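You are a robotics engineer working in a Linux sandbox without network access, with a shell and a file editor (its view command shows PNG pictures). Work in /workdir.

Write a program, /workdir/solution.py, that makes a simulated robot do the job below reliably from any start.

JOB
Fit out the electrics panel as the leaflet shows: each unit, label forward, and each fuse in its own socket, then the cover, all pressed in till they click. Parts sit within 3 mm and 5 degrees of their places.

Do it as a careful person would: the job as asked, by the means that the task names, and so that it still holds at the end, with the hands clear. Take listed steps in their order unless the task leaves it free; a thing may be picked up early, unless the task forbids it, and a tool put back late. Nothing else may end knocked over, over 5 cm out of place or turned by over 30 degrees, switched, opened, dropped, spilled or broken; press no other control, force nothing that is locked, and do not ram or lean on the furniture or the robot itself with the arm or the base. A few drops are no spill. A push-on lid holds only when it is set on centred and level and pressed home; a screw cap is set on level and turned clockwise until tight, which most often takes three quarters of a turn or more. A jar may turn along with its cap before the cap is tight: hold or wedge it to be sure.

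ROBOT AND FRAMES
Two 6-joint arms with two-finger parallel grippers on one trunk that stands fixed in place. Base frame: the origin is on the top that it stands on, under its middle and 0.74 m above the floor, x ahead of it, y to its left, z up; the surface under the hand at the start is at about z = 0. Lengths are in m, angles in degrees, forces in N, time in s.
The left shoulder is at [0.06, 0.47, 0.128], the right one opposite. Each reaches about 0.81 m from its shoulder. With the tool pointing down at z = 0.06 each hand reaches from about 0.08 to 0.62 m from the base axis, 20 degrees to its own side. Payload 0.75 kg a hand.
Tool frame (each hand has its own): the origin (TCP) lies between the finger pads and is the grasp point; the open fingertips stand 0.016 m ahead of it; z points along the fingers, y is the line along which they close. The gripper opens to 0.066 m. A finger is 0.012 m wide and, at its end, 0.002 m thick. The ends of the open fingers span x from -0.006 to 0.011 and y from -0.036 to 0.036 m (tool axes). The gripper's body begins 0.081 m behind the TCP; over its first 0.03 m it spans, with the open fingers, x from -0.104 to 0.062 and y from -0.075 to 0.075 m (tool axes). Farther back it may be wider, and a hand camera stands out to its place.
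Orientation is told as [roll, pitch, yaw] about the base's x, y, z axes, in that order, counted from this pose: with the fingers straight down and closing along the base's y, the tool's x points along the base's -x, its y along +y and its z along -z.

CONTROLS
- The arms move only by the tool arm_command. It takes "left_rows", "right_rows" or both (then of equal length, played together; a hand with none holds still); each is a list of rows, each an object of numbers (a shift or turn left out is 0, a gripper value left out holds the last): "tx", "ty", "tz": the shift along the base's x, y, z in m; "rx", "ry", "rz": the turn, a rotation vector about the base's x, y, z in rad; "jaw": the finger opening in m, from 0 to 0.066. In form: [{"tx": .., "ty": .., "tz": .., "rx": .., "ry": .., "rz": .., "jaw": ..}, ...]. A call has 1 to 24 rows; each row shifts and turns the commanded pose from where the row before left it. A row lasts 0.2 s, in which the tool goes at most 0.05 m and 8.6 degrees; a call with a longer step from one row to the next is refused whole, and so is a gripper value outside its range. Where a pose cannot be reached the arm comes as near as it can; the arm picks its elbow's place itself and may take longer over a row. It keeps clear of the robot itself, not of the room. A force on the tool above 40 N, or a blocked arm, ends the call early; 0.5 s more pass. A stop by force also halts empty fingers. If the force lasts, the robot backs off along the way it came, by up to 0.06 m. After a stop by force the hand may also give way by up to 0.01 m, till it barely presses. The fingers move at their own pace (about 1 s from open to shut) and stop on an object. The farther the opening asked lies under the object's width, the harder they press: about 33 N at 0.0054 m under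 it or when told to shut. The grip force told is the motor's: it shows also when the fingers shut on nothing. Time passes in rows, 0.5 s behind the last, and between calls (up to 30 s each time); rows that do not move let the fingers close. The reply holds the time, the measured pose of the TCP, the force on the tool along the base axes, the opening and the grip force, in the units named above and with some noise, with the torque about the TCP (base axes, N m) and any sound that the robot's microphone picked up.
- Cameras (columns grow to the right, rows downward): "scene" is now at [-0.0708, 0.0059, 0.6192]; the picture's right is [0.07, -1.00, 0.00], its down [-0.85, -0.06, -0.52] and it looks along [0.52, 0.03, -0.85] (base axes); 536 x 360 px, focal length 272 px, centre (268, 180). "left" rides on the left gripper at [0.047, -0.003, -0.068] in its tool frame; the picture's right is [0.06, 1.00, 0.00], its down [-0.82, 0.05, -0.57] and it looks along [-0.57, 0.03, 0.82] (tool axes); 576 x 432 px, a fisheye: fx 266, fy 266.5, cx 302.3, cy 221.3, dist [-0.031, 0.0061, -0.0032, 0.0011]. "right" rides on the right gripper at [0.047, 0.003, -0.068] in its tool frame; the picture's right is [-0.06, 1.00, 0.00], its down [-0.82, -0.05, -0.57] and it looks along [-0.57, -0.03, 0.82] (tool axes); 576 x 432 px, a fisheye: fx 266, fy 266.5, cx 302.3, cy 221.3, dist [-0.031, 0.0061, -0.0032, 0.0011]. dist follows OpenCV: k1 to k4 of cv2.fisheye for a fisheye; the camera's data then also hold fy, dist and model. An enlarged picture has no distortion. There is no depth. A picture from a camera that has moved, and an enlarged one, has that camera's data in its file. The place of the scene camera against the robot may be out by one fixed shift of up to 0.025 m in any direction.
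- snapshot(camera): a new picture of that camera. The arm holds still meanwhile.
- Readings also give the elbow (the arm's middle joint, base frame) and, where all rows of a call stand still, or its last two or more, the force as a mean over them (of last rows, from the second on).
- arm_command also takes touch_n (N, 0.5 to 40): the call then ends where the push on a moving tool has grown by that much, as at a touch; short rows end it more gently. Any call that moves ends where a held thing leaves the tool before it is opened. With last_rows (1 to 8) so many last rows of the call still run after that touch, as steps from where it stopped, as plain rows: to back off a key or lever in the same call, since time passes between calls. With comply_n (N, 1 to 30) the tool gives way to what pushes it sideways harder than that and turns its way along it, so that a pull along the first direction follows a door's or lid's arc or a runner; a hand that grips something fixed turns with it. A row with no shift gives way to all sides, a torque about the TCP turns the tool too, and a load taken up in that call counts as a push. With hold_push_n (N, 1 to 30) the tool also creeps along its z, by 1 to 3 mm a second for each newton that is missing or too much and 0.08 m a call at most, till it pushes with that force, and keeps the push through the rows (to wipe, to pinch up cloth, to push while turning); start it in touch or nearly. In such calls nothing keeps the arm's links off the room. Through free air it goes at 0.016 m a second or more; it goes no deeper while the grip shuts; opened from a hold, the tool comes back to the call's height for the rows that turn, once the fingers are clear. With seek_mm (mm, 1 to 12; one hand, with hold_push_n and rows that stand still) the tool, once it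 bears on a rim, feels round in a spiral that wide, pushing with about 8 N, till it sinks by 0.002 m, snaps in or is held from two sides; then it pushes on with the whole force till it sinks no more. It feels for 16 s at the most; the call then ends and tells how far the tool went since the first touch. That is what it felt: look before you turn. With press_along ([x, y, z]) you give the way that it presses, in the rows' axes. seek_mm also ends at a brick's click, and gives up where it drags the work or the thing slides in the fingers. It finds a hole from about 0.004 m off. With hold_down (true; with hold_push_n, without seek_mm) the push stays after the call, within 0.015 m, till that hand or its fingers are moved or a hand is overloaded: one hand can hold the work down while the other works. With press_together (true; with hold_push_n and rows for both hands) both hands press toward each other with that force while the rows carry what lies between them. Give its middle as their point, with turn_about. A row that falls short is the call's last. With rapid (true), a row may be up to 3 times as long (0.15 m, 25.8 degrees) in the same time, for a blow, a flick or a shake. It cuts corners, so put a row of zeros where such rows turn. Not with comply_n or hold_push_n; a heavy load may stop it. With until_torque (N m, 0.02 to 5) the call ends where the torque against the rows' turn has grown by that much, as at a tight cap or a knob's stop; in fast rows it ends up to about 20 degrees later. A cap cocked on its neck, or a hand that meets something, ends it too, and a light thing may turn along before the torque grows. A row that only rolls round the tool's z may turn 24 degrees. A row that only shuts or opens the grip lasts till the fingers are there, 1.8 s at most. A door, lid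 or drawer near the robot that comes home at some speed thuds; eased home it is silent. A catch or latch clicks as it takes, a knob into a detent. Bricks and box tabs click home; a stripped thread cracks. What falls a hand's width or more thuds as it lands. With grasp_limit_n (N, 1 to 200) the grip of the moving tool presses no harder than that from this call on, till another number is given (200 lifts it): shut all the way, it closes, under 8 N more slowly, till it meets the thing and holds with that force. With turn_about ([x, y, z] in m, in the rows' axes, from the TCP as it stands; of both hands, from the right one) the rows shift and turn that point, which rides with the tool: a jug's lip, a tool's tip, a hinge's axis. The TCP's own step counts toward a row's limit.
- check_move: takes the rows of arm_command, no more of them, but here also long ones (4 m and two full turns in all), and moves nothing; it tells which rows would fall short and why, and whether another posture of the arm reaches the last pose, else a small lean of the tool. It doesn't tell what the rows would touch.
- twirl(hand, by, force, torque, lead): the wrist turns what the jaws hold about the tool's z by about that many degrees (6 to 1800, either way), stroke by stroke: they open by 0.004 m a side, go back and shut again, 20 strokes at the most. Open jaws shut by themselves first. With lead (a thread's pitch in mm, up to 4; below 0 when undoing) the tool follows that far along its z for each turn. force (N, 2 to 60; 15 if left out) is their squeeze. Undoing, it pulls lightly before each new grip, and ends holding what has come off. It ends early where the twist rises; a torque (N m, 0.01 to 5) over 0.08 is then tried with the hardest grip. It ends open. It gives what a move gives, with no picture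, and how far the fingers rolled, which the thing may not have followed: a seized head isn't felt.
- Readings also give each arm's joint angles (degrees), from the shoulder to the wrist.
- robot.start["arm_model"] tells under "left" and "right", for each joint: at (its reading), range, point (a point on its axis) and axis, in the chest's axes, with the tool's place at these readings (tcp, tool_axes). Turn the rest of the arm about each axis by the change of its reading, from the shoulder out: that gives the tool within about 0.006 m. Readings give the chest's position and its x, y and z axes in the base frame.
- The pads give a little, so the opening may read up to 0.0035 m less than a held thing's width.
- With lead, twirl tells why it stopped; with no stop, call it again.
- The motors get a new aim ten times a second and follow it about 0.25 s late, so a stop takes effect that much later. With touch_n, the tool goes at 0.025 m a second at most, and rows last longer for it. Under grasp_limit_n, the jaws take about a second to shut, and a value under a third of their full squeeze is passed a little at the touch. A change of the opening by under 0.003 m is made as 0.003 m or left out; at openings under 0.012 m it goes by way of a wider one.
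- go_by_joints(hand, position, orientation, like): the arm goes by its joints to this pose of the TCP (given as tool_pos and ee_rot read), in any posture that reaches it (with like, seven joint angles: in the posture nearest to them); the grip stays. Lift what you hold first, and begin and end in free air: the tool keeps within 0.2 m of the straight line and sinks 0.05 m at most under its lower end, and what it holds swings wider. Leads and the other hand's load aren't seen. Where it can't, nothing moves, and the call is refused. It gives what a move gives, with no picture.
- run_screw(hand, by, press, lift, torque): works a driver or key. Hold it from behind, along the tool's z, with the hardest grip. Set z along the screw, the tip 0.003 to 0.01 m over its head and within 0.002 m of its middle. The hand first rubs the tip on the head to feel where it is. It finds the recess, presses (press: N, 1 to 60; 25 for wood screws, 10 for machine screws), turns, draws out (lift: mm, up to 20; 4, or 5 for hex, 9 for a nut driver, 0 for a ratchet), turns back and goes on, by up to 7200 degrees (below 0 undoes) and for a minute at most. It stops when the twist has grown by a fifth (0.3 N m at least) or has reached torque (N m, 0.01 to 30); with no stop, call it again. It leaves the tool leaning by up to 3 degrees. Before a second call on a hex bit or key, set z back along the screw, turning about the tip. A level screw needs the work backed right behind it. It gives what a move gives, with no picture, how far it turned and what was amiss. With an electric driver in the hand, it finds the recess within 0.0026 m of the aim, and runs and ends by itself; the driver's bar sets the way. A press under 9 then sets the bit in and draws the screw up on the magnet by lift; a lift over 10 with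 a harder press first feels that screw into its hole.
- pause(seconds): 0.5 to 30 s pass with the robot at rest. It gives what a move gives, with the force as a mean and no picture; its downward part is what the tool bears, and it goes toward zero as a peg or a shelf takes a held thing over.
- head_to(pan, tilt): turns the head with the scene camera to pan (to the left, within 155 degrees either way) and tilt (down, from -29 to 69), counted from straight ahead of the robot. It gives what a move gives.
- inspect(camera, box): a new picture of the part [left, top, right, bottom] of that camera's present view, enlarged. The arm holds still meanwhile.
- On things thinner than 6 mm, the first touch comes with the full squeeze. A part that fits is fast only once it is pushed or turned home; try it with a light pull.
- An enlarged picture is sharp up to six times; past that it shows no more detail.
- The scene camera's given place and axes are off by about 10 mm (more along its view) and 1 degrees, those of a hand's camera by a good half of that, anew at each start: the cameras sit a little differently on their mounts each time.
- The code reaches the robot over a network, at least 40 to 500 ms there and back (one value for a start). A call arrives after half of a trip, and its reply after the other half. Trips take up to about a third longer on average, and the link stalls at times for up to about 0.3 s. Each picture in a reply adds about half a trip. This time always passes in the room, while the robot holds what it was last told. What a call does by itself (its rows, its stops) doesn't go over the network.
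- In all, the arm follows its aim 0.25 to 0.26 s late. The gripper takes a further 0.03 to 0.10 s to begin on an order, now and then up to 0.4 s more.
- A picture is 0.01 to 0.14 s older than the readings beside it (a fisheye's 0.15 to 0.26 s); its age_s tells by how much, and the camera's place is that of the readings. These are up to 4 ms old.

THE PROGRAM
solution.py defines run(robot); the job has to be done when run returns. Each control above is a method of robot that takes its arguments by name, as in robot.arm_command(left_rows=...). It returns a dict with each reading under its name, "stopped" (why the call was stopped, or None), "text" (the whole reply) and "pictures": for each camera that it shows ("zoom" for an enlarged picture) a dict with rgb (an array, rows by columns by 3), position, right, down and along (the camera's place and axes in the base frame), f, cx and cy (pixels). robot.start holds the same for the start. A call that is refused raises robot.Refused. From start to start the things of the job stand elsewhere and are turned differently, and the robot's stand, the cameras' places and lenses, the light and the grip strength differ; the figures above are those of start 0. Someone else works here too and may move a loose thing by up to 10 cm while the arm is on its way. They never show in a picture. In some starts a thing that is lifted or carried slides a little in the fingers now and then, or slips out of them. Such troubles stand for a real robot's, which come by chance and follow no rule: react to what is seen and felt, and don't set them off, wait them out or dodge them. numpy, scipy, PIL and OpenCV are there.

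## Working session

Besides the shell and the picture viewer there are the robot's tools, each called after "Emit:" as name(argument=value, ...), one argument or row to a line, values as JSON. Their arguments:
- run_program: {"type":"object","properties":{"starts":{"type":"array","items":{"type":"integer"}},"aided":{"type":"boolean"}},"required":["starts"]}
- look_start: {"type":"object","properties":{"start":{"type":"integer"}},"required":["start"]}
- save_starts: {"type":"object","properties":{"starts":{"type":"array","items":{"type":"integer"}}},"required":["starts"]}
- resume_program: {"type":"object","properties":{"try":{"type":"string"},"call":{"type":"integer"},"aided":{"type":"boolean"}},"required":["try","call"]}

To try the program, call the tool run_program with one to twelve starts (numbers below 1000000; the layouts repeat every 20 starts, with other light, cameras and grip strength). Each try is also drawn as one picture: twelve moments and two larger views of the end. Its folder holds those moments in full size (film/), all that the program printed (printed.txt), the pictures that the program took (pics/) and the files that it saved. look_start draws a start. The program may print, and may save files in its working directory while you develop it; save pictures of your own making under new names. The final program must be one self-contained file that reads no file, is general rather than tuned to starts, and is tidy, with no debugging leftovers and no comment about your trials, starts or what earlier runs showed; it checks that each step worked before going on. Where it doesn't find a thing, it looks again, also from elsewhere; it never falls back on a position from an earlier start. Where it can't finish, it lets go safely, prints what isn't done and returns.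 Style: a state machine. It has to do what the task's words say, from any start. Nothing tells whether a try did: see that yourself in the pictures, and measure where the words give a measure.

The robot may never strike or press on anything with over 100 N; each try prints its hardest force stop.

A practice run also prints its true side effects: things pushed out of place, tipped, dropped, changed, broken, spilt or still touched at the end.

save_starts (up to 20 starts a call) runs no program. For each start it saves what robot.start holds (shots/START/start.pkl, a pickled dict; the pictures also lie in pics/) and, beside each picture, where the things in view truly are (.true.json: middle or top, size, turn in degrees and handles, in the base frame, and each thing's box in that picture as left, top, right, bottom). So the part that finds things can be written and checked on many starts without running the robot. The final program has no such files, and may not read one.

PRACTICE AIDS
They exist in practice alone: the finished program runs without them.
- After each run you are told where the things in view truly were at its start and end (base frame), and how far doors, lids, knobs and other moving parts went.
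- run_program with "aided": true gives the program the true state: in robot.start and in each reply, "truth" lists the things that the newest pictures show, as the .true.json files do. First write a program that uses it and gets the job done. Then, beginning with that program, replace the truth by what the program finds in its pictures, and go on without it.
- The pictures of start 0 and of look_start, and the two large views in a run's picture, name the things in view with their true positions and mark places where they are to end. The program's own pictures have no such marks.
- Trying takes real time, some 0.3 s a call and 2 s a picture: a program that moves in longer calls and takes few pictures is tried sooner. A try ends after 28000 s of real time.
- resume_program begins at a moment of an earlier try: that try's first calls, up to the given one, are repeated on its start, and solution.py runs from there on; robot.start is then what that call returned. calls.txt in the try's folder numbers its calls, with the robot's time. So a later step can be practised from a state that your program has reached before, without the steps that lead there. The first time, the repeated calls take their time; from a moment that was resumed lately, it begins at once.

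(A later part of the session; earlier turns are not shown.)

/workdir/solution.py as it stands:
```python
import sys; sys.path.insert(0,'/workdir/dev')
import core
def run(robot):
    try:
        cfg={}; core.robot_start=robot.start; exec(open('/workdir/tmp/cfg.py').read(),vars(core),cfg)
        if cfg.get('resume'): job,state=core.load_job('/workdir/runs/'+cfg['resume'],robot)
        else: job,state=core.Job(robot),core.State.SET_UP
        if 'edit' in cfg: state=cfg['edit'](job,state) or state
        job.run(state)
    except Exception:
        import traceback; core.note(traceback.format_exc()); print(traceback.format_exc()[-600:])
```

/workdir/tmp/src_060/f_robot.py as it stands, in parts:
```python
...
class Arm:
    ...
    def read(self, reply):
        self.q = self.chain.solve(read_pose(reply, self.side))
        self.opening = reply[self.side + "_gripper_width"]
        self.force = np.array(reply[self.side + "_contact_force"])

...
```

Emit:
run_program(
  starts=[501,509,511,513,506,500],
  aided=true,
)

```text
start 501: the program ran to its end; ended at 872 s after 517 calls; force stops 0; side effects: none; picture: runs/060_start501/film.png
truly, at the start (base frame, m): ignition unit middle [0.269, -0.163, 0.026], turned 40.0 degrees; voltage regulator middle [0.271, 0.228, 0.026], turned -6.0 degrees; starter relay middle [0.325, 0.268, 0.028], turned 20.0 degrees; flasher relay middle [0.135, -0.121, 0.029], turned -76.0 degrees; red fuse middle [0.164, -0.16, 0.029], turned -90.0 degrees; blue fuse middle [0.229, 0.165, 0.029], turned -90.0 degrees; yellow fuse middle [0.164, -0.205, 0.029], turned -90.0 degrees; fuse cover middle [0.133, -0.028, 0.026], turned 92.0 degrees; electrics panel middle [0.245, 0.0, 0.034], turned -90.0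 degrees; electrics board middle [0.244, 0.0, 0.014], turned -90.0 degrees; electrics leaflet middle [0.514, -0.059, 0.133], turned -91.0 degrees
truly, at the end (base frame, m): ignition unit middle [0.274, 0.062, 0.069], turned -90.0 degrees; voltage regulator middle [0.274, -0.014, 0.067], turned -90.0 degrees; starter relay middle [0.274, -0.074, 0.061], turned -90.0 degrees; flasher relay middle [0.218, 0.068, 0.063], turned -90.0 degrees; red fuse middle [0.222, -0.01, 0.055], turned -90.0 degrees; blue fuse middle [0.223, -0.036, 0.055], turned -90.0 degrees; yellow fuse middle [0.223, -0.062, 0.055], turned -90.0 degrees; fuse cover middle [0.222, -0.036, 0.057], turned 90.0 degrees
All parts are in.

start 509: the program ran to its end; ended at 836 s after 522 calls; force stops 0; side effects: none; picture: runs/060_start509/film.png
truly, at the start (base frame, m): ignition unit middle [0.317, -0.274, 0.026], turned 54.0 degrees; voltage regulator middle [0.265, 0.318, 0.02], turned -83.0 degrees; starter relay middle [0.46, 0.026, 0.014], turned -22.0 degrees; flasher relay middle [0.276, -0.198, 0.029], turned 163.0 degrees; red fuse middle [0.214, -0.16, 0.029], turned -90.0 degrees; blue fuse middle [0.279, 0.165, 0.029], turned -90.0 degrees; yellow fuse middle [0.214, -0.205, 0.029], turned -90.0 degrees; fuse cover middle [0.412, 0.214, 0.026], turned -67.0 degrees; electrics panel middle [0.295, 0.0, 0.034], turned -90.0 degrees; electrics board middle [0.294, 0.0, 0.014], turned -90.0 degrees; electrics leaflet middle [0.579, -0.006, 0.133], turned -89.0 degrees
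truly, at the end (base frame, m): ignition unit middle [0.324, 0.062, 0.069], turned -89.0 degrees; voltage regulator middle [0.324, -0.014, 0.067], turned -90.0 degrees; starter relay middle [0.324, -0.074, 0.061], turned -90.0 degrees; flasher relay middle [0.268, 0.068, 0.063], turned -90.0 degrees; red fuse middle [0.273, -0.01, 0.055], turned -90.0 degrees; blue fuse middle [0.273, -0.036, 0.055], turned -90.0 degrees; yellow fuse middle [0.273, -0.062, 0.055], turned -89.0 degrees; fuse cover middle [0.272, -0.036, 0.057], turned -90.0 degrees
pick: the left arm was stopped: stopped in row 5 (left hand): the held thing left the tool; the commanded pose is now the measured one
insert: the voltage regulator has slid in the fingers
All parts are in.

start 511: the program ran to its end; ended at 733 s after 477 calls; force stops 0; side effects: none; picture: runs/060_start511/film.png
truly, at the start (base frame, m): ignition unit middle [0.411, 0.093, 0.026], turned 100.0 degrees; voltage regulator middle [0.284, 0.308, 0.023], turned -179.0 degrees; starter relay middle [0.471, 0.213, 0.014], turned -8.0 degrees; flasher relay middle [0.304, -0.228, 0.029], turned 47.0 degrees; red fuse middle [0.214, -0.16, 0.029], turned -90.0 degrees; blue fuse middle [0.279, 0.165, 0.029], turned -90.0 degrees; yellow fuse middle [0.214, -0.205, 0.029], turned -90.0 degrees; fuse cover middle [0.112, 0.074, 0.017], turned 76.0 degrees; electrics panel middle [0.295, 0.0, 0.034], turned -90.0 degrees; electrics board middle [0.294, 0.0, 0.014], turned -90.0 degrees; electrics leaflet middle [0.566, -0.019, 0.133], turned -90.0 degrees
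truly, at the end (base frame, m): ignition unit middle [0.324, 0.062, 0.069], turned -90.0 degrees; voltage regulator middle [0.324, -0.014, 0.067], turned -90.0 degrees; starter relay middle [0.324, -0.074, 0.061], turned -90.0 degrees; flasher relay middle [0.268, 0.068, 0.063], turned -90.0 degrees; red fuse middle [0.273, -0.01, 0.055], turned -90.0 degrees; blue fuse middle [0.272, -0.036, 0.055], turned -90.0 degrees; yellow fuse middle [0.272, -0.062, 0.055], turned -90.0 degrees; fuse cover middle [0.272, -0.036, 0.057], turned 91.0 degrees
All parts are in.

start 513: the program ran to its end; ended at 749 s after 497 calls; force stops 0; side effects: none; picture: runs/060_start513/film.png
truly, at the start (base frame, m): ignition unit middle [0.417, -0.025, 0.026], turned 124.0 degrees; voltage regulator middle [0.351, 0.31, 0.023], turned -171.0 degrees; starter relay middle [0.118, -0.01, 0.014], turned 173.0 degrees; flasher relay middle [0.397, -0.286, 0.029], turned 75.0 degrees; red fuse middle [0.214, -0.16, 0.029], turned -90.0 degrees; blue fuse middle [0.279, 0.165, 0.029], turned -90.0 degrees; yellow fuse middle [0.214, -0.205, 0.029], turned -90.0 degrees; fuse cover middle [0.268, 0.316, 0.023], turned 59.0 degrees; electrics panel middle [0.295, 0.0, 0.034], turned -90.0 degrees; electrics board middle [0.294, 0.0, 0.014], turned -90.0 degrees; electrics leaflet middle [0.571, 0.01, 0.133], turned -88.0 degrees
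truly, at the end (base frame, m): ignition unit middle [0.324, 0.062, 0.069], turned -90.0 degrees; voltage regulator middle [0.324, -0.014, 0.067], turned -90.0 degrees; starter relay middle [0.324, -0.074, 0.061], turned -90.0 degrees; flasher relay middle [0.268, 0.068, 0.063], turned -90.0 degrees; red fuse middle [0.273, -0.01, 0.055], turned -90.0 degrees; blue fuse middle [0.273, -0.036, 0.055], turned -90.0 degrees; yellow fuse middle [0.273, -0.062, 0.055], turned -90.0 degrees; fuse cover middle [0.272, -0.036, 0.057], turned 90.0 degrees
insert: the ignition unit has slid in the fingers
All parts are in.

start 506: the program ran to its end; ended at 774 s after 478 calls; force stops 0; side effects: none; picture: runs/060_start506/film.png
truly, at the start (base frame, m): ignition unit middle [0.454, -0.201, 0.026], turned 178.0 degrees; voltage regulator middle [0.418, 0.313, 0.021], turned -73.0 degrees; starter relay middle [0.456, 0.238, 0.028], turned 54.0 degrees; flasher relay middle [0.447, -0.279, 0.029], turned 78.0 degrees; red fuse middle [0.264, -0.16, 0.029], turned -90.0 degrees; blue fuse middle [0.329, 0.165, 0.029], turned -90.0 degrees; yellow fuse middle [0.264, -0.205, 0.029], turned -90.0 degrees; fuse cover middle [0.249, 0.278, 0.026], turned 135.0 degrees; electrics panel middle [0.345, 0.0, 0.034], turned -90.0 degrees; electrics board middle [0.344, 0.0, 0.014], turned -90.0 degrees; electrics leaflet middle [0.621, 0.064, 0.133], turned -92.0 degrees
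truly, at the end (base frame, m): ignition unit middle [0.374, 0.062, 0.069], turned -90.0 degrees; voltage regulator middle [0.374, -0.014, 0.067], turned -90.0 degrees; starter relay middle [0.374, -0.074, 0.061], turned -90.0 degrees; flasher relay middle [0.318, 0.068, 0.063], turned -89.0 degrees; red fuse middle [0.323, -0.01, 0.055], turned -90.0 degrees; blue fuse middle [0.323, -0.036, 0.055], turned -90.0 degrees; yellow fuse middle [0.323, -0.062, 0.055], turned -89.0 degrees; fuse cover middle [0.322, -0.036, 0.057], turned 90.0 degrees
All parts are in.

start 500: the program ran to its end; ended at 817 s after 472 calls; force stops 0; side effects: none; picture: runs/060_start500/film.png
truly, at the start (base frame, m): ignition unit middle [0.422, -0.261, 0.026], turned 123.0 degrees; voltage regulator middle [0.215, -0.098, 0.026], turned 97.0 degrees; starter relay middle [0.207, 0.067, 0.028], turned -159.0 degrees; flasher relay middle [0.282, -0.262, 0.029], turned 155.0 degrees; red fuse middle [0.264, -0.16, 0.029], turned -90.0 degrees; blue fuse middle [0.329, 0.165, 0.029], turned -90.0 degrees; yellow fuse middle [0.264, -0.205, 0.029], turned -90.0 degrees; fuse cover middle [0.241, 0.252, 0.026], turned -76.0 degrees; electrics panel middle [0.345, 0.0, 0.034], turned -90.0 degrees; electrics board middle [0.344, 0.0, 0.014], turned -90.0 degrees; electrics leaflet middle [0.611, -0.107, 0.133], turned -90.0 degrees
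truly, at the end (base frame, m): ignition unit middle [0.374, 0.062, 0.069], turned -90.0 degrees; voltage regulator middle [0.374, -0.014, 0.067], turned -90.0 degrees; starter relay middle [0.374, -0.074, 0.061], turned -90.0 degrees; flasher relay middle [0.318, 0.068, 0.063], turned -90.0 degrees; red fuse middle [0.323, -0.01, 0.055], turned -90.0 degrees; blue fuse middle [0.323, -0.036, 0.055], turned -90.0 degrees; yellow fuse middle [0.323, -0.062, 0.055], turned -90.0 degrees; fuse cover middle [0.322, -0.036, 0.057], turned -90.0 degrees
insert: the flasher relay has slid in the fingers
All parts are in.
```

```bash
cd /workdir; python dev/build.py solution.py; cp solution.py tmp/solution_061.py; cp -r src tmp/src_061; python -c "import ast;ast.parse(open('solution.py').read())"; grep -n "note\|open(\|pickle\|truth\|import " solution.py | head -20
```

```text
unused def set_up; unused def choose; unused def find; unused def search; unused def pick; unused def drag; unused def inspect; unused def hand_over; unused def press; unused def put_down; unused def recover; unused def let_go; unused def finish; 2357 lines
6:import collections
7:import copy
8:import enum
9:import functools
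10:import itertools
11:import re
13:import cv2
14:import numpy as np
15:from scipy.optimize import least_squares
16:from scipy.sparse import csr_matrix
17:from scipy.spatial import ConvexHull
18:from scipy.spatial.distance import cdist
19:from scipy.spatial.transform import Rotation
```

Emit:
run_program(
  starts=[514,515,516,517,518,519,520],
)

```text
start 514: the program ran to its end; ended at 775 s after 464 calls; force stops 0; side effects: none; picture: runs/061_start514/film.png
truly, at the start (base frame, m): ignition unit middle [0.278, -0.193, 0.026], turned -179.0 degrees; voltage regulator middle [0.332, 0.317, 0.02], turned -83.0 degrees; starter relay middle [0.419, 0.123, 0.028], turned 8.0 degrees; flasher relay middle [0.122, -0.091, 0.015], turned -178.0 degrees; red fuse middle [0.214, -0.16, 0.029], turned -90.0 degrees; blue fuse middle [0.279, 0.165, 0.029], turned -90.0 degrees; yellow fuse middle [0.214, -0.205, 0.029], turned -90.0 degrees; fuse cover middle [0.272, 0.315, 0.023], turned -73.0 degrees; electrics panel middle [0.295, 0.0, 0.034], turned -90.0 degrees; electrics board middle [0.294, 0.0, 0.014], turned -90.0 degrees; electrics leaflet middle [0.581, -0.028, 0.133], turned -90.0 degrees
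truly, at the end (base frame, m): ignition unit middle [0.324, 0.062, 0.069], turned -90.0 degrees; voltage regulator middle [0.324, -0.014, 0.067], turned -90.0 degrees; starter relay middle [0.324, -0.074, 0.061], turned -90.0 degrees; flasher relay middle [0.268, 0.068, 0.063], turned -90.0 degrees; red fuse middle [0.273, -0.01, 0.055], turned -90.0 degrees; blue fuse middle [0.273, -0.036, 0.055], turned -90.0 degrees; yellow fuse middle [0.273, -0.062, 0.055], turned -90.0 degrees; fuse cover middle [0.272, -0.036, 0.057], turned -90.0 degrees
All parts are in.

start 515: the program ran to its end; ended at 963 s after 556 calls; force stops 0; side effects: none; picture: runs/061_start515/film.png
truly, at the start (base frame, m): ignition unit middle [0.137, -0.039, 0.021], turned -13.0 degrees; voltage regulator middle [0.18, 0.089, 0.026], turned -129.0 degrees; starter relay middle [0.4, 0.224, 0.028], turned -148.0 degrees; flasher relay middle [0.449, -0.142, 0.015], turned -2.0 degrees; red fuse middle [0.214, -0.16, 0.029], turned -90.0 degrees; blue fuse middle [0.279, 0.165, 0.029], turned -90.0 degrees; yellow fuse middle [0.214, -0.205, 0.029], turned -90.0 degrees; fuse cover middle [0.145, 0.214, 0.024], turned 129.0 degrees; electrics panel middle [0.295, 0.0, 0.034], turned -90.0 degrees; electrics board middle [0.294, 0.0, 0.014], turned -90.0 degrees; electrics leaflet middle [0.57, 0.024, 0.133], turned -89.0 degrees
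truly, at the end (base frame, m): ignition unit middle [0.324, 0.062, 0.069], turned -90.0 degrees; voltage regulator middle [0.324, -0.014, 0.067], turned -90.0 degrees; starter relay middle [0.324, -0.074, 0.061], turned -90.0 degrees; flasher relay middle [0.268, 0.068, 0.063], turned -90.0 degrees; red fuse middle [0.273, -0.01, 0.055], turned -90.0 degrees; blue fuse middle [0.273, -0.036, 0.055], turned -90.0 degrees; yellow fuse middle [0.273, -0.062, 0.055], turned -90.0 degrees; fuse cover middle [0.272, -0.036, 0.057], turned -90.0 degrees
pick: the starter relay isn't where it seemed to be
pick: the fuse cover isn't where it was
All parts are in.

start 516: the program ran to its end; ended at 1067 s after 537 calls; force stops 0; side effects: none; picture: runs/061_start516/film.png
truly, at the start (base frame, m): ignition unit middle [0.456, 0.077, 0.026], turned 124.0 degrees; voltage regulator middle [0.224, -0.016, 0.026], turned 38.0 degrees; starter relay middle [0.357, 0.317, 0.02], turned 81.0 degrees; flasher relay middle [0.179, -0.114, 0.022], turned -162.0 degrees; red fuse middle [0.264, -0.16, 0.029], turned -90.0 degrees; blue fuse middle [0.329, 0.165, 0.029], turned -90.0 degrees; yellow fuse middle [0.264, -0.205, 0.029], turned -90.0 degrees; fuse cover middle [0.447, 0.278, 0.026], turned -25.0 degrees; electrics panel middle [0.345, 0.0, 0.034], turned -90.0 degrees; electrics board middle [0.344, 0.0, 0.014], turned -90.0 degrees; electrics leaflet middle [0.616, -0.076, 0.133], turned -88.0 degrees
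truly, at the end (base frame, m): ignition unit middle [0.374, 0.061, 0.069], turned -90.0 degrees; voltage regulator middle [0.374, -0.015, 0.067], turned -90.0 degrees; starter relay middle [0.374, -0.075, 0.061], turned -90.0 degrees; flasher relay middle [0.318, 0.067, 0.063], turned -90.0 degrees; red fuse middle [0.323, -0.011, 0.055], turned -90.0 degrees; blue fuse middle [0.322, -0.037, 0.055], turned -91.0 degrees; yellow fuse middle [0.323, -0.063, 0.055], turned -90.0 degrees; fuse cover middle [0.322, -0.037, 0.057], turned 90.0 degrees
All parts are in.

start 517: the program ran to its end; ended at 820 s after 449 calls; force stops 0; side effects: none; picture: runs/061_start517/film.png
truly, at the start (base frame, m): ignition unit middle [0.143, -0.092, 0.023], turned -119.0 degrees; voltage regulator middle [0.175, 0.022, 0.026], turned -176.0 degrees; starter relay middle [0.463, 0.21, 0.02], turned 5.0 degrees; flasher relay middle [0.394, -0.265, 0.029], turned 34.0 degrees; red fuse middle [0.214, -0.16, 0.029], turned -90.0 degrees; blue fuse middle [0.279, 0.165, 0.029], turned -90.0 degrees; yellow fuse middle [0.214, -0.205, 0.029], turned -90.0 degrees; fuse cover middle [0.211, 0.247, 0.026], turned 66.0 degrees; electrics panel middle [0.295, 0.0, 0.034], turned -90.0 degrees; electrics board middle [0.294, 0.0, 0.014], turned -90.0 degrees; electrics leaflet middle [0.576, 0.018, 0.133], turned -91.0 degrees
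truly, at the end (base frame, m): ignition unit middle [0.324, 0.062, 0.069], turned -91.0 degrees; voltage regulator middle [0.324, -0.014, 0.067], turned -90.0 degrees; starter relay middle [0.324, -0.074, 0.061], turned -90.0 degrees; flasher relay middle [0.268, 0.068, 0.063], turned -91.0 degrees; red fuse middle [0.273, -0.01, 0.055], turned -90.0 degrees; blue fuse middle [0.273, -0.036, 0.055], turned -90.0 degrees; yellow fuse middle [0.273, -0.062, 0.055], turned -90.0 degrees; fuse cover middle [0.272, -0.036, 0.057], turned 90.0 degrees
All parts are in.

start 518: the program ran to its end; ended at 767 s after 457 calls; force stops 0; side effects: none; picture: runs/061_start518/film.png
truly, at the start (base frame, m): ignition unit middle [0.169, -0.29, 0.026], turned 13.0 degrees; voltage regulator middle [0.168, 0.04, 0.026], turned 153.0 degrees; starter relay middle [0.291, 0.282, 0.028], turned 10.0 degrees; flasher relay middle [0.096, -0.153, 0.015], turned -175.0 degrees; red fuse middle [0.214, -0.16, 0.029], turned -90.0 degrees; blue fuse middle [0.279, 0.165, 0.029], turned -90.0 degrees; yellow fuse middle [0.214, -0.205, 0.029], turned -90.0 degrees; fuse cover middle [0.169, 0.161, 0.026], turned -86.0 degrees; electrics panel middle [0.295, 0.0, 0.034], turned -90.0 degrees; electrics board middle [0.294, 0.0, 0.014], turned -90.0 degrees; electrics leaflet middle [0.557, -0.11, 0.133], turned -89.0 degrees
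truly, at the end (base frame, m): ignition unit middle [0.324, 0.062, 0.069], turned -90.0 degrees; voltage regulator middle [0.324, -0.014, 0.067], turned -90.0 degrees; starter relay middle [0.324, -0.074, 0.061], turned -90.0 degrees; flasher relay middle [0.268, 0.068, 0.063], turned -90.0 degrees; red fuse middle [0.273, -0.01, 0.055], turned -90.0 degrees; blue fuse middle [0.272, -0.036, 0.055], turned -91.0 degrees; yellow fuse middle [0.273, -0.062, 0.055], turned -90.0 degrees; fuse cover middle [0.272, -0.036, 0.057], turned 90.0 degrees
All parts are in.

start 519: the program ran to its end; ended at 725 s after 451 calls; force stops 0; side effects: none; picture: runs/061_start519/film.png
truly, at the start (base frame, m): ignition unit middle [0.463, -0.144, 0.026], turned 166.0 degrees; voltage regulator middle [0.217, 0.055, 0.026], turned 131.0 degrees; starter relay middle [0.46, -0.027, 0.028], turned 173.0 degrees; flasher relay middle [0.226, -0.1, 0.029], turned -50.0 degrees; red fuse middle [0.264, -0.16, 0.029], turned -90.0 degrees; blue fuse middle [0.329, 0.165, 0.029], turned -90.0 degrees; yellow fuse middle [0.264, -0.205, 0.029], turned -90.0 degrees; fuse cover middle [0.212, 0.172, 0.026], turned -99.0 degrees; electrics panel middle [0.345, 0.0, 0.034], turned -90.0 degrees; electrics board middle [0.344, 0.0, 0.014], turned -90.0 degrees; electrics leaflet middle [0.625, -0.008, 0.133], turned -89.0 degrees
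truly, at the end (base frame, m): ignition unit middle [0.374, 0.062, 0.069], turned -90.0 degrees; voltage regulator middle [0.374, -0.014, 0.067], turned -90.0 degrees; starter relay middle [0.374, -0.074, 0.061], turned -90.0 degrees; flasher relay middle [0.318, 0.068, 0.063], turned -90.0 degrees; red fuse middle [0.323, -0.01, 0.055], turned -90.0 degrees; blue fuse middle [0.323, -0.036, 0.055], turned -90.0 degrees; yellow fuse middle [0.323, -0.062, 0.055], turned -90.0 degrees; fuse cover middle [0.322, -0.036, 0.057], turned -90.0 degrees
All parts are in.

start 520: the program ran to its end; ended at 828 s after 484 calls; force stops 0; side effects: none; picture: runs/061_start520/film.png
truly, at the start (base frame, m): ignition unit middle [0.422, -0.261, 0.026], turned 123.0 degrees; voltage regulator middle [0.215, -0.098, 0.026], turned 97.0 degrees; starter relay middle [0.207, 0.067, 0.028], turned -159.0 degrees; flasher relay middle [0.282, -0.262, 0.029], turned 155.0 degrees; red fuse middle [0.264, -0.16, 0.029], turned -90.0 degrees; blue fuse middle [0.329, 0.165, 0.029], turned -90.0 degrees; yellow fuse middle [0.264, -0.205, 0.029], turned -90.0 degrees; fuse cover middle [0.241, 0.252, 0.026], turned -76.0 degrees; electrics panel middle [0.345, 0.0, 0.034], turned -90.0 degrees; electrics board middle [0.344, 0.0, 0.014], turned -90.0 degrees; electrics leaflet middle [0.611, -0.107, 0.133], turned -90.0 degrees
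truly, at the end (base frame, m): ignition unit middle [0.374, 0.063, 0.069], turned -89.0 degrees; voltage regulator middle [0.374, -0.013, 0.067], turned -90.0 degrees; starter relay middle [0.375, -0.074, 0.061], turned -90.0 degrees; flasher relay middle [0.318, 0.068, 0.063], turned -90.0 degrees; red fuse middle [0.323, -0.01, 0.055], turned -90.0 degrees; blue fuse middle [0.323, -0.036, 0.055], turned -89.0 degrees; yellow fuse middle [0.323, -0.062, 0.055], turned -90.0 degrees; fuse cover middle [0.322, -0.036, 0.057], turned -90.0 degrees
insert: the ignition unit has slid in the fingers
insert: the ignition unit has slid in the fingers
pick: the flasher relay isn't where it seemed to be
All parts are in.
```

View /workdir/runs/061_start516/film.png

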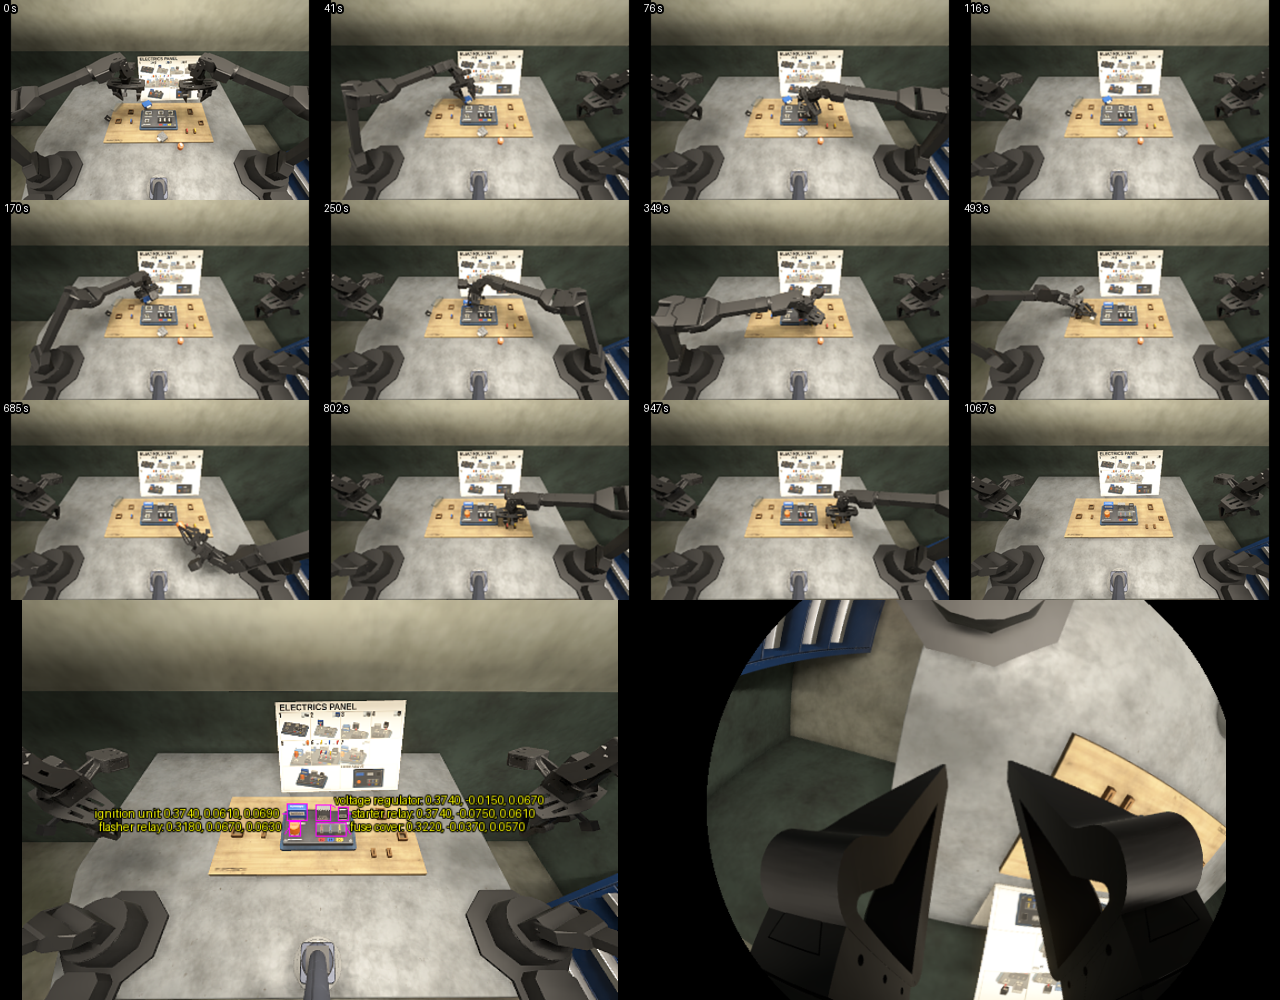

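Emit:
run_program(
  starts=[521,522,523,524,525,526,527],
)

```text
start 521: the program ran to its end; ended at 777 s after 492 calls; force stops 0; side effects: none; picture: runs/062_start521/film.png
truly, at the start (base frame, m): ignition unit middle [0.269, -0.164, 0.026], turned 40.0 degrees; voltage regulator middle [0.271, 0.228, 0.026], turned -6.0 degrees; starter relay middle [0.325, 0.268, 0.028], turned 20.0 degrees; flasher relay middle [0.135, -0.121, 0.029], turned -76.0 degrees; red fuse middle [0.164, -0.16, 0.029], turned -90.0 degrees; blue fuse middle [0.229, 0.165, 0.029], turned -90.0 degrees; yellow fuse middle [0.164, -0.205, 0.029], turned -90.0 degrees; fuse cover middle [0.133, -0.028, 0.026], turned 92.0 degrees; electrics panel middle [0.245, 0.0, 0.034], turned -90.0 degrees; electrics leaflet middle [0.514, -0.059, 0.133], turned -91.0 degrees; electrics board middle [0.244, 0.0, 0.014], turned -90.0 degrees
truly, at the end (base frame, m): ignition unit middle [0.274, 0.062, 0.069], turned -90.0 degrees; voltage regulator middle [0.274, -0.014, 0.067], turned -90.0 degrees; starter relay middle [0.274, -0.074, 0.061], turned -90.0 degrees; flasher relay middle [0.218, 0.068, 0.063], turned -90.0 degrees; red fuse middle [0.223, -0.01, 0.055], turned -90.0 degrees; blue fuse middle [0.223, -0.036, 0.055], turned -90.0 degrees; yellow fuse middle [0.223, -0.062, 0.055], turned -90.0 degrees; fuse cover middle [0.222, -0.036, 0.057], turned 90.0 degrees
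All parts are in.

start 522: the program ran to its end; ended at 774 s after 461 calls; force stops 0; side effects: none; picture: runs/062_start522/film.png
truly, at the start (base frame, m): ignition unit middle [0.172, -0.153, 0.026], turned -92.0 degrees; voltage regulator middle [0.356, 0.313, 0.021], turned 1.0 degrees; starter relay middle [0.333, 0.226, 0.028], turned 97.0 degrees; flasher relay middle [0.376, -0.289, 0.029], turned 14.0 degrees; red fuse middle [0.214, -0.16, 0.029], turned -90.0 degrees; blue fuse middle [0.279, 0.165, 0.029], turned -90.0 degrees; yellow fuse middle [0.214, -0.205, 0.029], turned -90.0 degrees; fuse cover middle [0.149, 0.148, 0.025], turned 170.0 degrees; electrics panel middle [0.295, 0.0, 0.034], turned -90.0 degrees; electrics board middle [0.294, 0.0, 0.014], turned -90.0 degrees; electrics leaflet middle [0.564, 0.0, 0.133], turned -90.0 degrees
truly, at the end (base frame, m): ignition unit middle [0.324, 0.062, 0.069], turned -90.0 degrees; voltage regulator middle [0.324, -0.014, 0.067], turned -90.0 degrees; starter relay middle [0.324, -0.074, 0.061], turned -90.0 degrees; flasher relay middle [0.268, 0.068, 0.063], turned -89.0 degrees; red fuse middle [0.273, -0.01, 0.055], turned -90.0 degrees; blue fuse middle [0.273, -0.036, 0.055], turned -90.0 degrees; yellow fuse middle [0.272, -0.062, 0.055], turned -90.0 degrees; fuse cover middle [0.272, -0.036, 0.057], turned 90.0 degrees
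All parts are in.

start 523: the program ran to its end; ended at 804 s after 440 calls; force stops 0; side effects: none; picture: runs/062_start523/film.png
truly, at the start (base frame, m): ignition unit middle [0.304, -0.298, 0.026], turned -119.0 degrees; voltage regulator middle [0.424, 0.124, 0.026], turned -180.0 degrees; starter relay middle [0.419, 0.045, 0.028], turned -125.0 degrees; flasher relay middle [0.451, -0.124, 0.015], turned 1.0 degrees; red fuse middle [0.214, -0.16, 0.029], turned -90.0 degrees; blue fuse middle [0.279, 0.165, 0.029], turned -90.0 degrees; yellow fuse middle [0.214, -0.205, 0.029], turned -90.0 degrees; fuse cover middle [0.376, 0.292, 0.026], turned -87.0 degrees
truly, at the end (base frame, m): ignition unit middle [0.324, 0.062, 0.069], turned -91.0 degrees; voltage regulator middle [0.324, -0.014, 0.067], turned -90.0 degrees; starter relay middle [0.324, -0.074, 0.061], turned -90.0 degrees; flasher relay middle [0.268, 0.068, 0.063], turned -91.0 degrees; red fuse middle [0.273, -0.01, 0.055], turned -90.0 degrees; blue fuse middle [0.273, -0.036, 0.055], turned -90.0 degrees; yellow fuse middle [0.273, -0.062, 0.055], turned -90.0 degrees; fuse cover middle [0.272, -0.036, 0.057], turned -90.0 degrees
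All parts are in.

start 524: the program ran to its end; ended at 742 s after 469 calls; force stops 0; side effects: none; picture: runs/062_start524/film.png
truly, at the start (base frame, m): ignition unit middle [0.274, -0.224, 0.042], turned 123.0 degrees; voltage regulator middle [0.417, 0.062, 0.026], turned -163.0 degrees; starter relay middle [0.283, 0.329, 0.014], turned 145.0 degrees; flasher relay middle [0.186, -0.055, 0.029], turned 171.0 degrees; red fuse middle [0.214, -0.16, 0.029], turned -90.0 degrees; blue fuse middle [0.279, 0.165, 0.029], turned -90.0 degrees; yellow fuse middle [0.214, -0.205, 0.029], turned -90.0 degrees; fuse cover middle [0.156, 0.197, 0.026], turned -107.0 degrees; electrics panel middle [0.295, 0.0, 0.034], turned -90.0 degrees; electrics board middle [0.294, 0.0, 0.014], turned -90.0 degrees; electrics leaflet middle [0.577, 0.026, 0.133], turned -90.0 degrees
truly, at the end (base frame, m): ignition unit middle [0.324, 0.062, 0.069], turned -90.0 degrees; voltage regulator middle [0.324, -0.014, 0.067], turned -90.0 degrees; starter relay middle [0.324, -0.074, 0.061], turned -90.0 degrees; flasher relay middle [0.268, 0.068, 0.063], turned -90.0 degrees; red fuse middle [0.273, -0.01, 0.055], turned -90.0 degrees; blue fuse middle [0.272, -0.036, 0.055], turned -90.0 degrees; yellow fuse middle [0.273, -0.062, 0.055], turned -90.0 degrees; fuse cover middle [0.272, -0.036, 0.057], turned -90.0 degrees
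All parts are in.

start 525: the program ran to its end; ended at 857 s after 502 calls; force stops 0; side effects: none; picture: runs/062_start525/film.png
truly, at the start (base frame, m): ignition unit middle [0.153, -0.186, 0.026], turned 128.0 degrees; voltage regulator middle [0.257, 0.226, 0.04], turned -170.0 degrees; starter relay middle [0.342, 0.256, 0.028], turned 160.0 degrees; flasher relay middle [0.413, -0.209, 0.029], turned -38.0 degrees; red fuse middle [0.214, -0.16, 0.029], turned -90.0 degrees; blue fuse middle [0.279, 0.165, 0.029], turned -90.0 degrees; yellow fuse middle [0.214, -0.205, 0.029], turned -90.0 degrees; fuse cover middle [0.14, -0.049, 0.022], turned -106.0 degrees; electrics panel middle [0.295, 0.0, 0.034], turned -90.0 degrees; electrics board middle [0.294, 0.0, 0.014], turned -90.0 degrees; electrics leaflet middle [0.574, -0.051, 0.133], turned -91.0 degrees
truly, at the end (base frame, m): ignition unit middle [0.324, 0.062, 0.069], turned -90.0 degrees; voltage regulator middle [0.324, -0.014, 0.067], turned -90.0 degrees; starter relay middle [0.324, -0.074, 0.061], turned -90.0 degrees; flasher relay middle [0.268, 0.068, 0.063], turned -90.0 degrees; red fuse middle [0.273, -0.01, 0.055], turned -90.0 degrees; blue fuse middle [0.272, -0.036, 0.055], turned -90.0 degrees; yellow fuse middle [0.273, -0.062, 0.055], turned -90.0 degrees; fuse cover middle [0.272, -0.036, 0.057], turned -90.0 degrees
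All parts are in.

start 526: the program ran to its end; ended at 865 s after 473 calls; force stops 0; side effects: none; picture: runs/062_start526/film.png
truly, at the start (base frame, m): ignition unit middle [0.454, -0.201, 0.026], turned 178.0 degrees; voltage regulator middle [0.418, 0.313, 0.021], turned -73.0 degrees; starter relay middle [0.456, 0.238, 0.028], turned 54.0 degrees; flasher relay middle [0.447, -0.279, 0.029], turned 78.0 degrees; red fuse middle [0.264, -0.16, 0.029], turned -90.0 degrees; blue fuse middle [0.329, 0.165, 0.029], turned -90.0 degrees; yellow fuse middle [0.264, -0.205, 0.029], turned -90.0 degrees; fuse cover middle [0.249, 0.278, 0.026], turned 135.0 degrees; electrics panel middle [0.345, 0.0, 0.034], turned -90.0 degrees; electrics board middle [0.344, 0.0, 0.014], turned -90.0 degrees; electrics leaflet middle [0.621, 0.064, 0.133], turned -92.0 degrees
truly, at the end (base frame, m): ignition unit middle [0.374, 0.062, 0.069], turned -90.0 degrees; voltage regulator middle [0.374, -0.014, 0.067], turned -90.0 degrees; starter relay middle [0.374, -0.074, 0.061], turned -90.0 degrees; flasher relay middle [0.318, 0.068, 0.063], turned -90.0 degrees; red fuse middle [0.322, -0.01, 0.055], turned -90.0 degrees; blue fuse middle [0.322, -0.036, 0.055], turned -90.0 degrees; yellow fuse middle [0.322, -0.062, 0.055], turned -90.0 degrees; fuse cover middle [0.322, -0.036, 0.057], turned 90.0 degrees
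All parts are in.

start 527: the program ran to its end; ended at 908 s after 482 calls; force stops 0; side effects: none; picture: runs/062_start527/film.png
truly, at the start (base frame, m): ignition unit middle [0.436, -0.005, 0.026], turned -88.0 degrees; voltage regulator middle [0.144, -0.013, 0.022], turned 156.0 degrees; starter relay middle [0.377, 0.224, 0.028], turned 64.0 degrees; flasher relay middle [0.416, -0.135, 0.029], turned -171.0 degrees; red fuse middle [0.214, -0.16, 0.029], turned -90.0 degrees; blue fuse middle [0.279, 0.165, 0.029], turned -90.0 degrees; yellow fuse middle [0.214, -0.205, 0.029], turned -90.0 degrees; fuse cover middle [0.396, 0.275, 0.026], turned -180.0 degrees; electrics panel middle [0.295, 0.0, 0.034], turned -90.0 degrees; electrics board middle [0.294, 0.0, 0.014], turned -90.0 degrees; electrics leaflet middle [0.564, 0.0, 0.133], turned -90.0 degrees
truly, at the end (base frame, m): ignition unit middle [0.324, 0.062, 0.069], turned -90.0 degrees; voltage regulator middle [0.324, -0.014, 0.067], turned -90.0 degrees; starter relay middle [0.324, -0.074, 0.061], turned -90.0 degrees; flasher relay middle [0.268, 0.068, 0.063], turned -90.0 degrees; red fuse middle [0.273, -0.01, 0.055], turned -90.0 degrees; blue fuse middle [0.272, -0.036, 0.055], turned -90.0 degrees; yellow fuse middle [0.273, -0.062, 0.055], turned -90.0 degrees; fuse cover middle [0.272, -0.036, 0.057], turned 90.0 degrees
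pick: the starter relay isn't where it was
All parts are in.
```

Emit:
run_program(
  starts=[528,529,530,531,532,533],
)

```text
start 528: the program ran to its end; ended at 736 s after 452 calls; force stops 0; side effects: none; picture: runs/063_start528/film.png
truly, at the start (base frame, m): ignition unit middle [0.212, -0.278, 0.026], turned 102.0 degrees; voltage regulator middle [0.402, 0.138, 0.026], turned 158.0 degrees; starter relay middle [0.168, 0.005, 0.028], turned 42.0 degrees; flasher relay middle [0.445, -0.056, 0.024], turned 25.0 degrees; red fuse middle [0.214, -0.16, 0.029], turned -90.0 degrees; blue fuse middle [0.279, 0.165, 0.029], turned -90.0 degrees; yellow fuse middle [0.214, -0.205, 0.029], turned -90.0 degrees; fuse cover middle [0.215, 0.176, 0.026], turned -46.0 degrees
truly, at the end (base frame, m): ignition unit middle [0.324, 0.062, 0.069], turned -90.0 degrees; voltage regulator middle [0.324, -0.014, 0.067], turned -90.0 degrees; starter relay middle [0.324, -0.074, 0.061], turned -90.0 degrees; flasher relay middle [0.268, 0.068, 0.063], turned -90.0 degrees; red fuse middle [0.273, -0.01, 0.055], turned -90.0 degrees; blue fuse middle [0.273, -0.036, 0.055], turned -90.0 degrees; yellow fuse middle [0.273, -0.062, 0.055], turned -90.0 degrees; fuse cover middle [0.272, -0.036, 0.057], turned -90.0 degrees
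All parts are in.

start 529: the program ran to its end; ended at 764 s after 442 calls; force stops 0; side effects: none; picture: runs/063_start529/film.png
truly, at the start (base frame, m): ignition unit middle [0.317, -0.274, 0.026], turned 54.0 degrees; voltage regulator middle [0.265, 0.318, 0.02], turned -83.0 degrees; starter relay middle [0.46, 0.026, 0.014], turned -22.0 degrees; flasher relay middle [0.276, -0.198, 0.029], turned 163.0 degrees; red fuse middle [0.214, -0.16, 0.029], turned -90.0 degrees; blue fuse middle [0.279, 0.165, 0.029], turned -90.0 degrees; yellow fuse middle [0.214, -0.205, 0.029], turned -90.0 degrees; fuse cover middle [0.412, 0.214, 0.026], turned -67.0 degrees; electrics leaflet middle [0.579, -0.006, 0.133], turned -89.0 degrees; electrics panel middle [0.295, 0.0, 0.034], turned -90.0 degrees; electrics board middle [0.294, 0.0, 0.014], turned -90.0 degrees
truly, at the end (base frame, m): ignition unit middle [0.324, 0.062, 0.069], turned -90.0 degrees; voltage regulator middle [0.324, -0.014, 0.067], turned -90.0 degrees; starter relay middle [0.324, -0.074, 0.061], turned -90.0 degrees; flasher relay middle [0.268, 0.068, 0.063], turned -90.0 degrees; red fuse middle [0.273, -0.01, 0.055], turned -90.0 degrees; blue fuse middle [0.273, -0.036, 0.055], turned -90.0 degrees; yellow fuse middle [0.273, -0.062, 0.055], turned -89.0 degrees; fuse cover middle [0.272, -0.036, 0.057], turned -90.0 degrees
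All parts are in.

start 530: the program ran to its end; ended at 769 s after 469 calls; force stops 0; side effects: none; picture: runs/063_start530/film.png
truly, at the start (base frame, m): ignition unit middle [0.138, -0.026, 0.022], turned -62.0 degrees; voltage regulator middle [0.416, 0.257, 0.026], turned 94.0 degrees; starter relay middle [0.294, 0.287, 0.028], turned 89.0 degrees; flasher relay middle [0.395, -0.116, 0.029], turned -85.0 degrees; red fuse middle [0.214, -0.16, 0.029], turned -90.0 degrees; blue fuse middle [0.279, 0.165, 0.029], turned -90.0 degrees; yellow fuse middle [0.214, -0.205, 0.029], turned -90.0 degrees; fuse cover middle [0.145, 0.189, 0.024], turned 51.0 degrees; electrics panel middle [0.295, 0.0, 0.034], turned -90.0 degrees; electrics board middle [0.294, 0.0, 0.014], turned -90.0 degrees; electrics leaflet middle [0.572, -0.017, 0.133], turned -87.0 degrees
truly, at the end (base frame, m): ignition unit middle [0.324, 0.062, 0.069], turned -90.0 degrees; voltage regulator middle [0.324, -0.014, 0.067], turned -90.0 degrees; starter relay middle [0.324, -0.074, 0.061], turned -90.0 degrees; flasher relay middle [0.269, 0.068, 0.063], turned -90.0 degrees; red fuse middle [0.273, -0.01, 0.055], turned -90.0 degrees; blue fuse middle [0.273, -0.036, 0.055], turned -90.0 degrees; yellow fuse middle [0.273, -0.062, 0.055], turned -90.0 degrees; fuse cover middle [0.272, -0.036, 0.057], turned 90.0 degrees
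pick: the voltage regulator isn't where it was
All parts are in.

start 531: the program ran to its end; ended at 841 s after 483 calls; force stops 0; side effects: none; picture: runs/063_start531/film.png
truly, at the start (base frame, m): ignition unit middle [0.411, 0.093, 0.026], turned 100.0 degrees; voltage regulator middle [0.283, 0.308, 0.023], turned -179.0 degrees; starter relay middle [0.471, 0.213, 0.014], turned -8.0 degrees; flasher relay middle [0.304, -0.227, 0.029], turned 47.0 degrees; red fuse middle [0.214, -0.16, 0.029], turned -90.0 degrees; blue fuse middle [0.279, 0.165, 0.029], turned -90.0 degrees; yellow fuse middle [0.214, -0.205, 0.029], turned -90.0 degrees; fuse cover middle [0.112, 0.074, 0.017], turned 76.0 degrees; electrics panel middle [0.295, 0.0, 0.034], turned -90.0 degrees; electrics board middle [0.294, 0.0, 0.014], turned -90.0 degrees; electrics leaflet middle [0.566, -0.019, 0.133], turned -90.0 degrees
truly, at the end (base frame, m): ignition unit middle [0.324, 0.062, 0.069], turned -90.0 degrees; voltage regulator middle [0.324, -0.014, 0.067], turned -90.0 degrees; starter relay middle [0.324, -0.074, 0.061], turned -90.0 degrees; flasher relay middle [0.268, 0.068, 0.063], turned -90.0 degrees; red fuse middle [0.273, -0.01, 0.055], turned -90.0 degrees; blue fuse middle [0.273, -0.036, 0.055], turned -90.0 degrees; yellow fuse middle [0.273, -0.062, 0.055], turned -89.0 degrees; fuse cover middle [0.272, -0.036, 0.057], turned -91.0 degrees
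All parts are in.

start 532: the program ran to its end; ended at 784 s after 459 calls; force stops 0; side effects: none; picture: runs/063_start532/film.png
truly, at the start (base frame, m): ignition unit middle [0.197, -0.294, 0.026], turned -46.0 degrees; voltage regulator middle [0.42, -0.051, 0.026], turned -138.0 degrees; starter relay middle [0.422, 0.086, 0.028], turned -56.0 degrees; flasher relay middle [0.385, -0.173, 0.029], turned -106.0 degrees; red fuse middle [0.214, -0.16, 0.029], turned -90.0 degrees; blue fuse middle [0.279, 0.165, 0.029], turned -90.0 degrees; yellow fuse middle [0.214, -0.205, 0.029], turned -90.0 degrees; fuse cover middle [0.19, 0.25, 0.026], turned -126.0 degrees
truly, at the end (base frame, m): ignition unit middle [0.324, 0.062, 0.069], turned -90.0 degrees; voltage regulator middle [0.324, -0.014, 0.067], turned -90.0 degrees; starter relay middle [0.324, -0.074, 0.061], turned -90.0 degrees; flasher relay middle [0.268, 0.068, 0.063], turned -91.0 degrees; red fuse middle [0.273, -0.01, 0.055], turned -90.0 degrees; blue fuse middle [0.273, -0.036, 0.055], turned -90.0 degrees; yellow fuse middle [0.273, -0.062, 0.055], turned -90.0 degrees; fuse cover middle [0.272, -0.036, 0.057], turned -90.0 degrees
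pick: the starter relay isn't where it seemed to be
All parts are in.

start 533: the program ran to its end; ended at 768 s after 449 calls; force stops 0; side effects: none; picture: runs/063_start533/film.png
truly, at the start (base frame, m): ignition unit middle [0.417, -0.025, 0.026], turned 124.0 degrees; voltage regulator middle [0.351, 0.31, 0.023], turned -171.0 degrees; starter relay middle [0.118, -0.01, 0.014], turned 173.0 degrees; flasher relay middle [0.397, -0.286, 0.029], turned 75.0 degrees; red fuse middle [0.214, -0.16, 0.029], turned -90.0 degrees; blue fuse middle [0.279, 0.165, 0.029], turned -90.0 degrees; yellow fuse middle [0.214, -0.205, 0.029], turned -90.0 degrees; fuse cover middle [0.268, 0.316, 0.023], turned 59.0 degrees; electrics panel middle [0.295, 0.0, 0.034], turned -90.0 degrees; electrics board middle [0.294, 0.0, 0.014], turned -90.0 degrees; electrics leaflet middle [0.571, 0.01, 0.133], turned -88.0 degrees
truly, at the end (base frame, m): ignition unit middle [0.324, 0.062, 0.069], turned -90.0 degrees; voltage regulator middle [0.324, -0.014, 0.067], turned -90.0 degrees; starter relay middle [0.323, -0.074, 0.061], turned -90.0 degrees; flasher relay middle [0.268, 0.068, 0.063], turned -89.0 degrees; red fuse middle [0.272, -0.01, 0.055], turned -90.0 degrees; blue fuse middle [0.272, -0.036, 0.055], turned -90.0 degrees; yellow fuse middle [0.272, -0.062, 0.055], turned -90.0 degrees; fuse cover middle [0.272, -0.036, 0.057], turned 90.0 degrees
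All parts are in.
```

```bash
cd /workdir; cmp solution.py tmp/solution_061.py && echo same; grep -n "#" solution.py | grep -v "# ----" | cut -c1-170; grep -n "print(" solution.py; grep -nEi "start [0-9]|trial|earlier run|debug|todo:|tmp/|\.json|\.pkl|imwrite|save" solution.py; ls runs/063_start531 runs/063_start531/film; ls runs/063_start531/pics | tail -4; for d in runs/06[123]_start*; do echo "$d: $(grep -v 'All parts' $d/printed.txt | tr '\n' ';')"; done; grep -il "thud" runs/06[123]_start*/calls.txt
```

```text
same
300:# The upper arm, the two halves of the forearm and the wrist, each in the frame of the joint that it follows.
360:        # Seen edge on, only the short edges tell where along its length a fuse is.
368:# The strokes of the word FLASH on the round unit's top, in mm to the right and upward.
609:PINNED = 0.0001  # A fuse is too small for its size in a picture to tell its distance, which is kept to this tolerance.
647:        # Seen through the clear cover, the table is less red and the wood less yellow. Other things merely look changed.
796:        # A part that seems to reach a little into a raised thing more likely lies beside it than on it.
844:        # The edges of the clear cover suit a mirrored pose too, which is told by its steep lean.
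1067:    small = bool(part.stands)  # The swing of a fuse hardly shows.
1094:# The working range keeps off the joint stops, the stretched elbow and the straight wrist.
1166:# How far (degrees) a command has to lead each joint: for each N m of load, and to overcome its friction.
1314:            # A stop at a touch takes off the push that a fruitless search leaves behind.
1579:        # As a last resort, a unit that lies can be taken between its top and the end of its plug.
1585:        # A fuse that lies flat is taken by its ends, with the fingertips just clear of the ground.
1652:        # Any other way than along its axis, it would roll.
2140:        # A doubtful place is given two attempts before the hands' cameras look for a better one.
2257:            # The part may as well have slid up between the fingers.
2274:        # From here a lean looks much like a change of height, but a unit's plug leaves it no room to lean.
1802:                print(f"{state.name.lower()}: {trouble}")
1810:        print("Not done: " + ", ".join(missing) if missing else "All parts are in.")
runs/063_start531:
calls.txt
film
film.png
pics
printed.txt
solution.py

runs/063_start531/film:
00_0s.png
01_42s.png
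02_68s.png
03_109s.png
04_140s.png
05_206s.png
06_262s.png
07_372s.png
08_466s.png
09_640s.png
10_749s.png
11_841s.png
517_zoom.json
517_zoom.png
534_zoom.json
534_zoom.png
runs/061_start514: 
runs/061_start515: pick: the starter relay isn't where it seemed to be;pick: the fuse cover isn't where it was;
runs/061_start516: 
runs/061_start517: 
runs/061_start518: 
runs/061_start519: 
runs/061_start520: insert: the ignition unit has slid in the fingers;insert: the ignition unit has slid in the fingers;pick: the flasher relay isn't where it seemed to be;
runs/062_start521: 
runs/062_start522: 
runs/062_start523: 
runs/062_start524: 
runs/062_start525: 
runs/062_start526: 
runs/062_start527: pick: the starter relay isn't where it was;
runs/063_start528: 
runs/063_start529: 
runs/063_start530: pick: the voltage regulator isn't where it was;
runs/063_start531: 
runs/063_start532: pick: the starter relay isn't where it seemed to be;
runs/063_start533: 
```

```bash
cd /workdir; python - <<'E'
import glob, cv2, numpy as np
ims=[]
for d in sorted(glob.glob('runs/06[123]_start*')):
    f=sorted(glob.glob(d+'/pics/*_zoom.png'), key=lambda s:int(s.split('/')[-1].split('_')[0]))[-1]
    im=cv2.resize(cv2.imread(f),(384,258),interpolation=cv2.INTER_AREA)
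    cv2.putText(im,d[-3:],(5,20),0,0.7,(0,0,255),2); ims.append(im)
cv2.imwrite('tmp/ends_061.png',np.vstack([np.hstack(ims[i:i+4]) for i in range(0,20,4)]))
E
grep -ih "heard" runs/06[123]_start*/calls.txt | head -5; head -3 runs/063_start531/calls.txt | cut -c1-200
```

```text
1 3.6 s arm_command
2 7.5 s arm_command
3 8.9 s head_to
```

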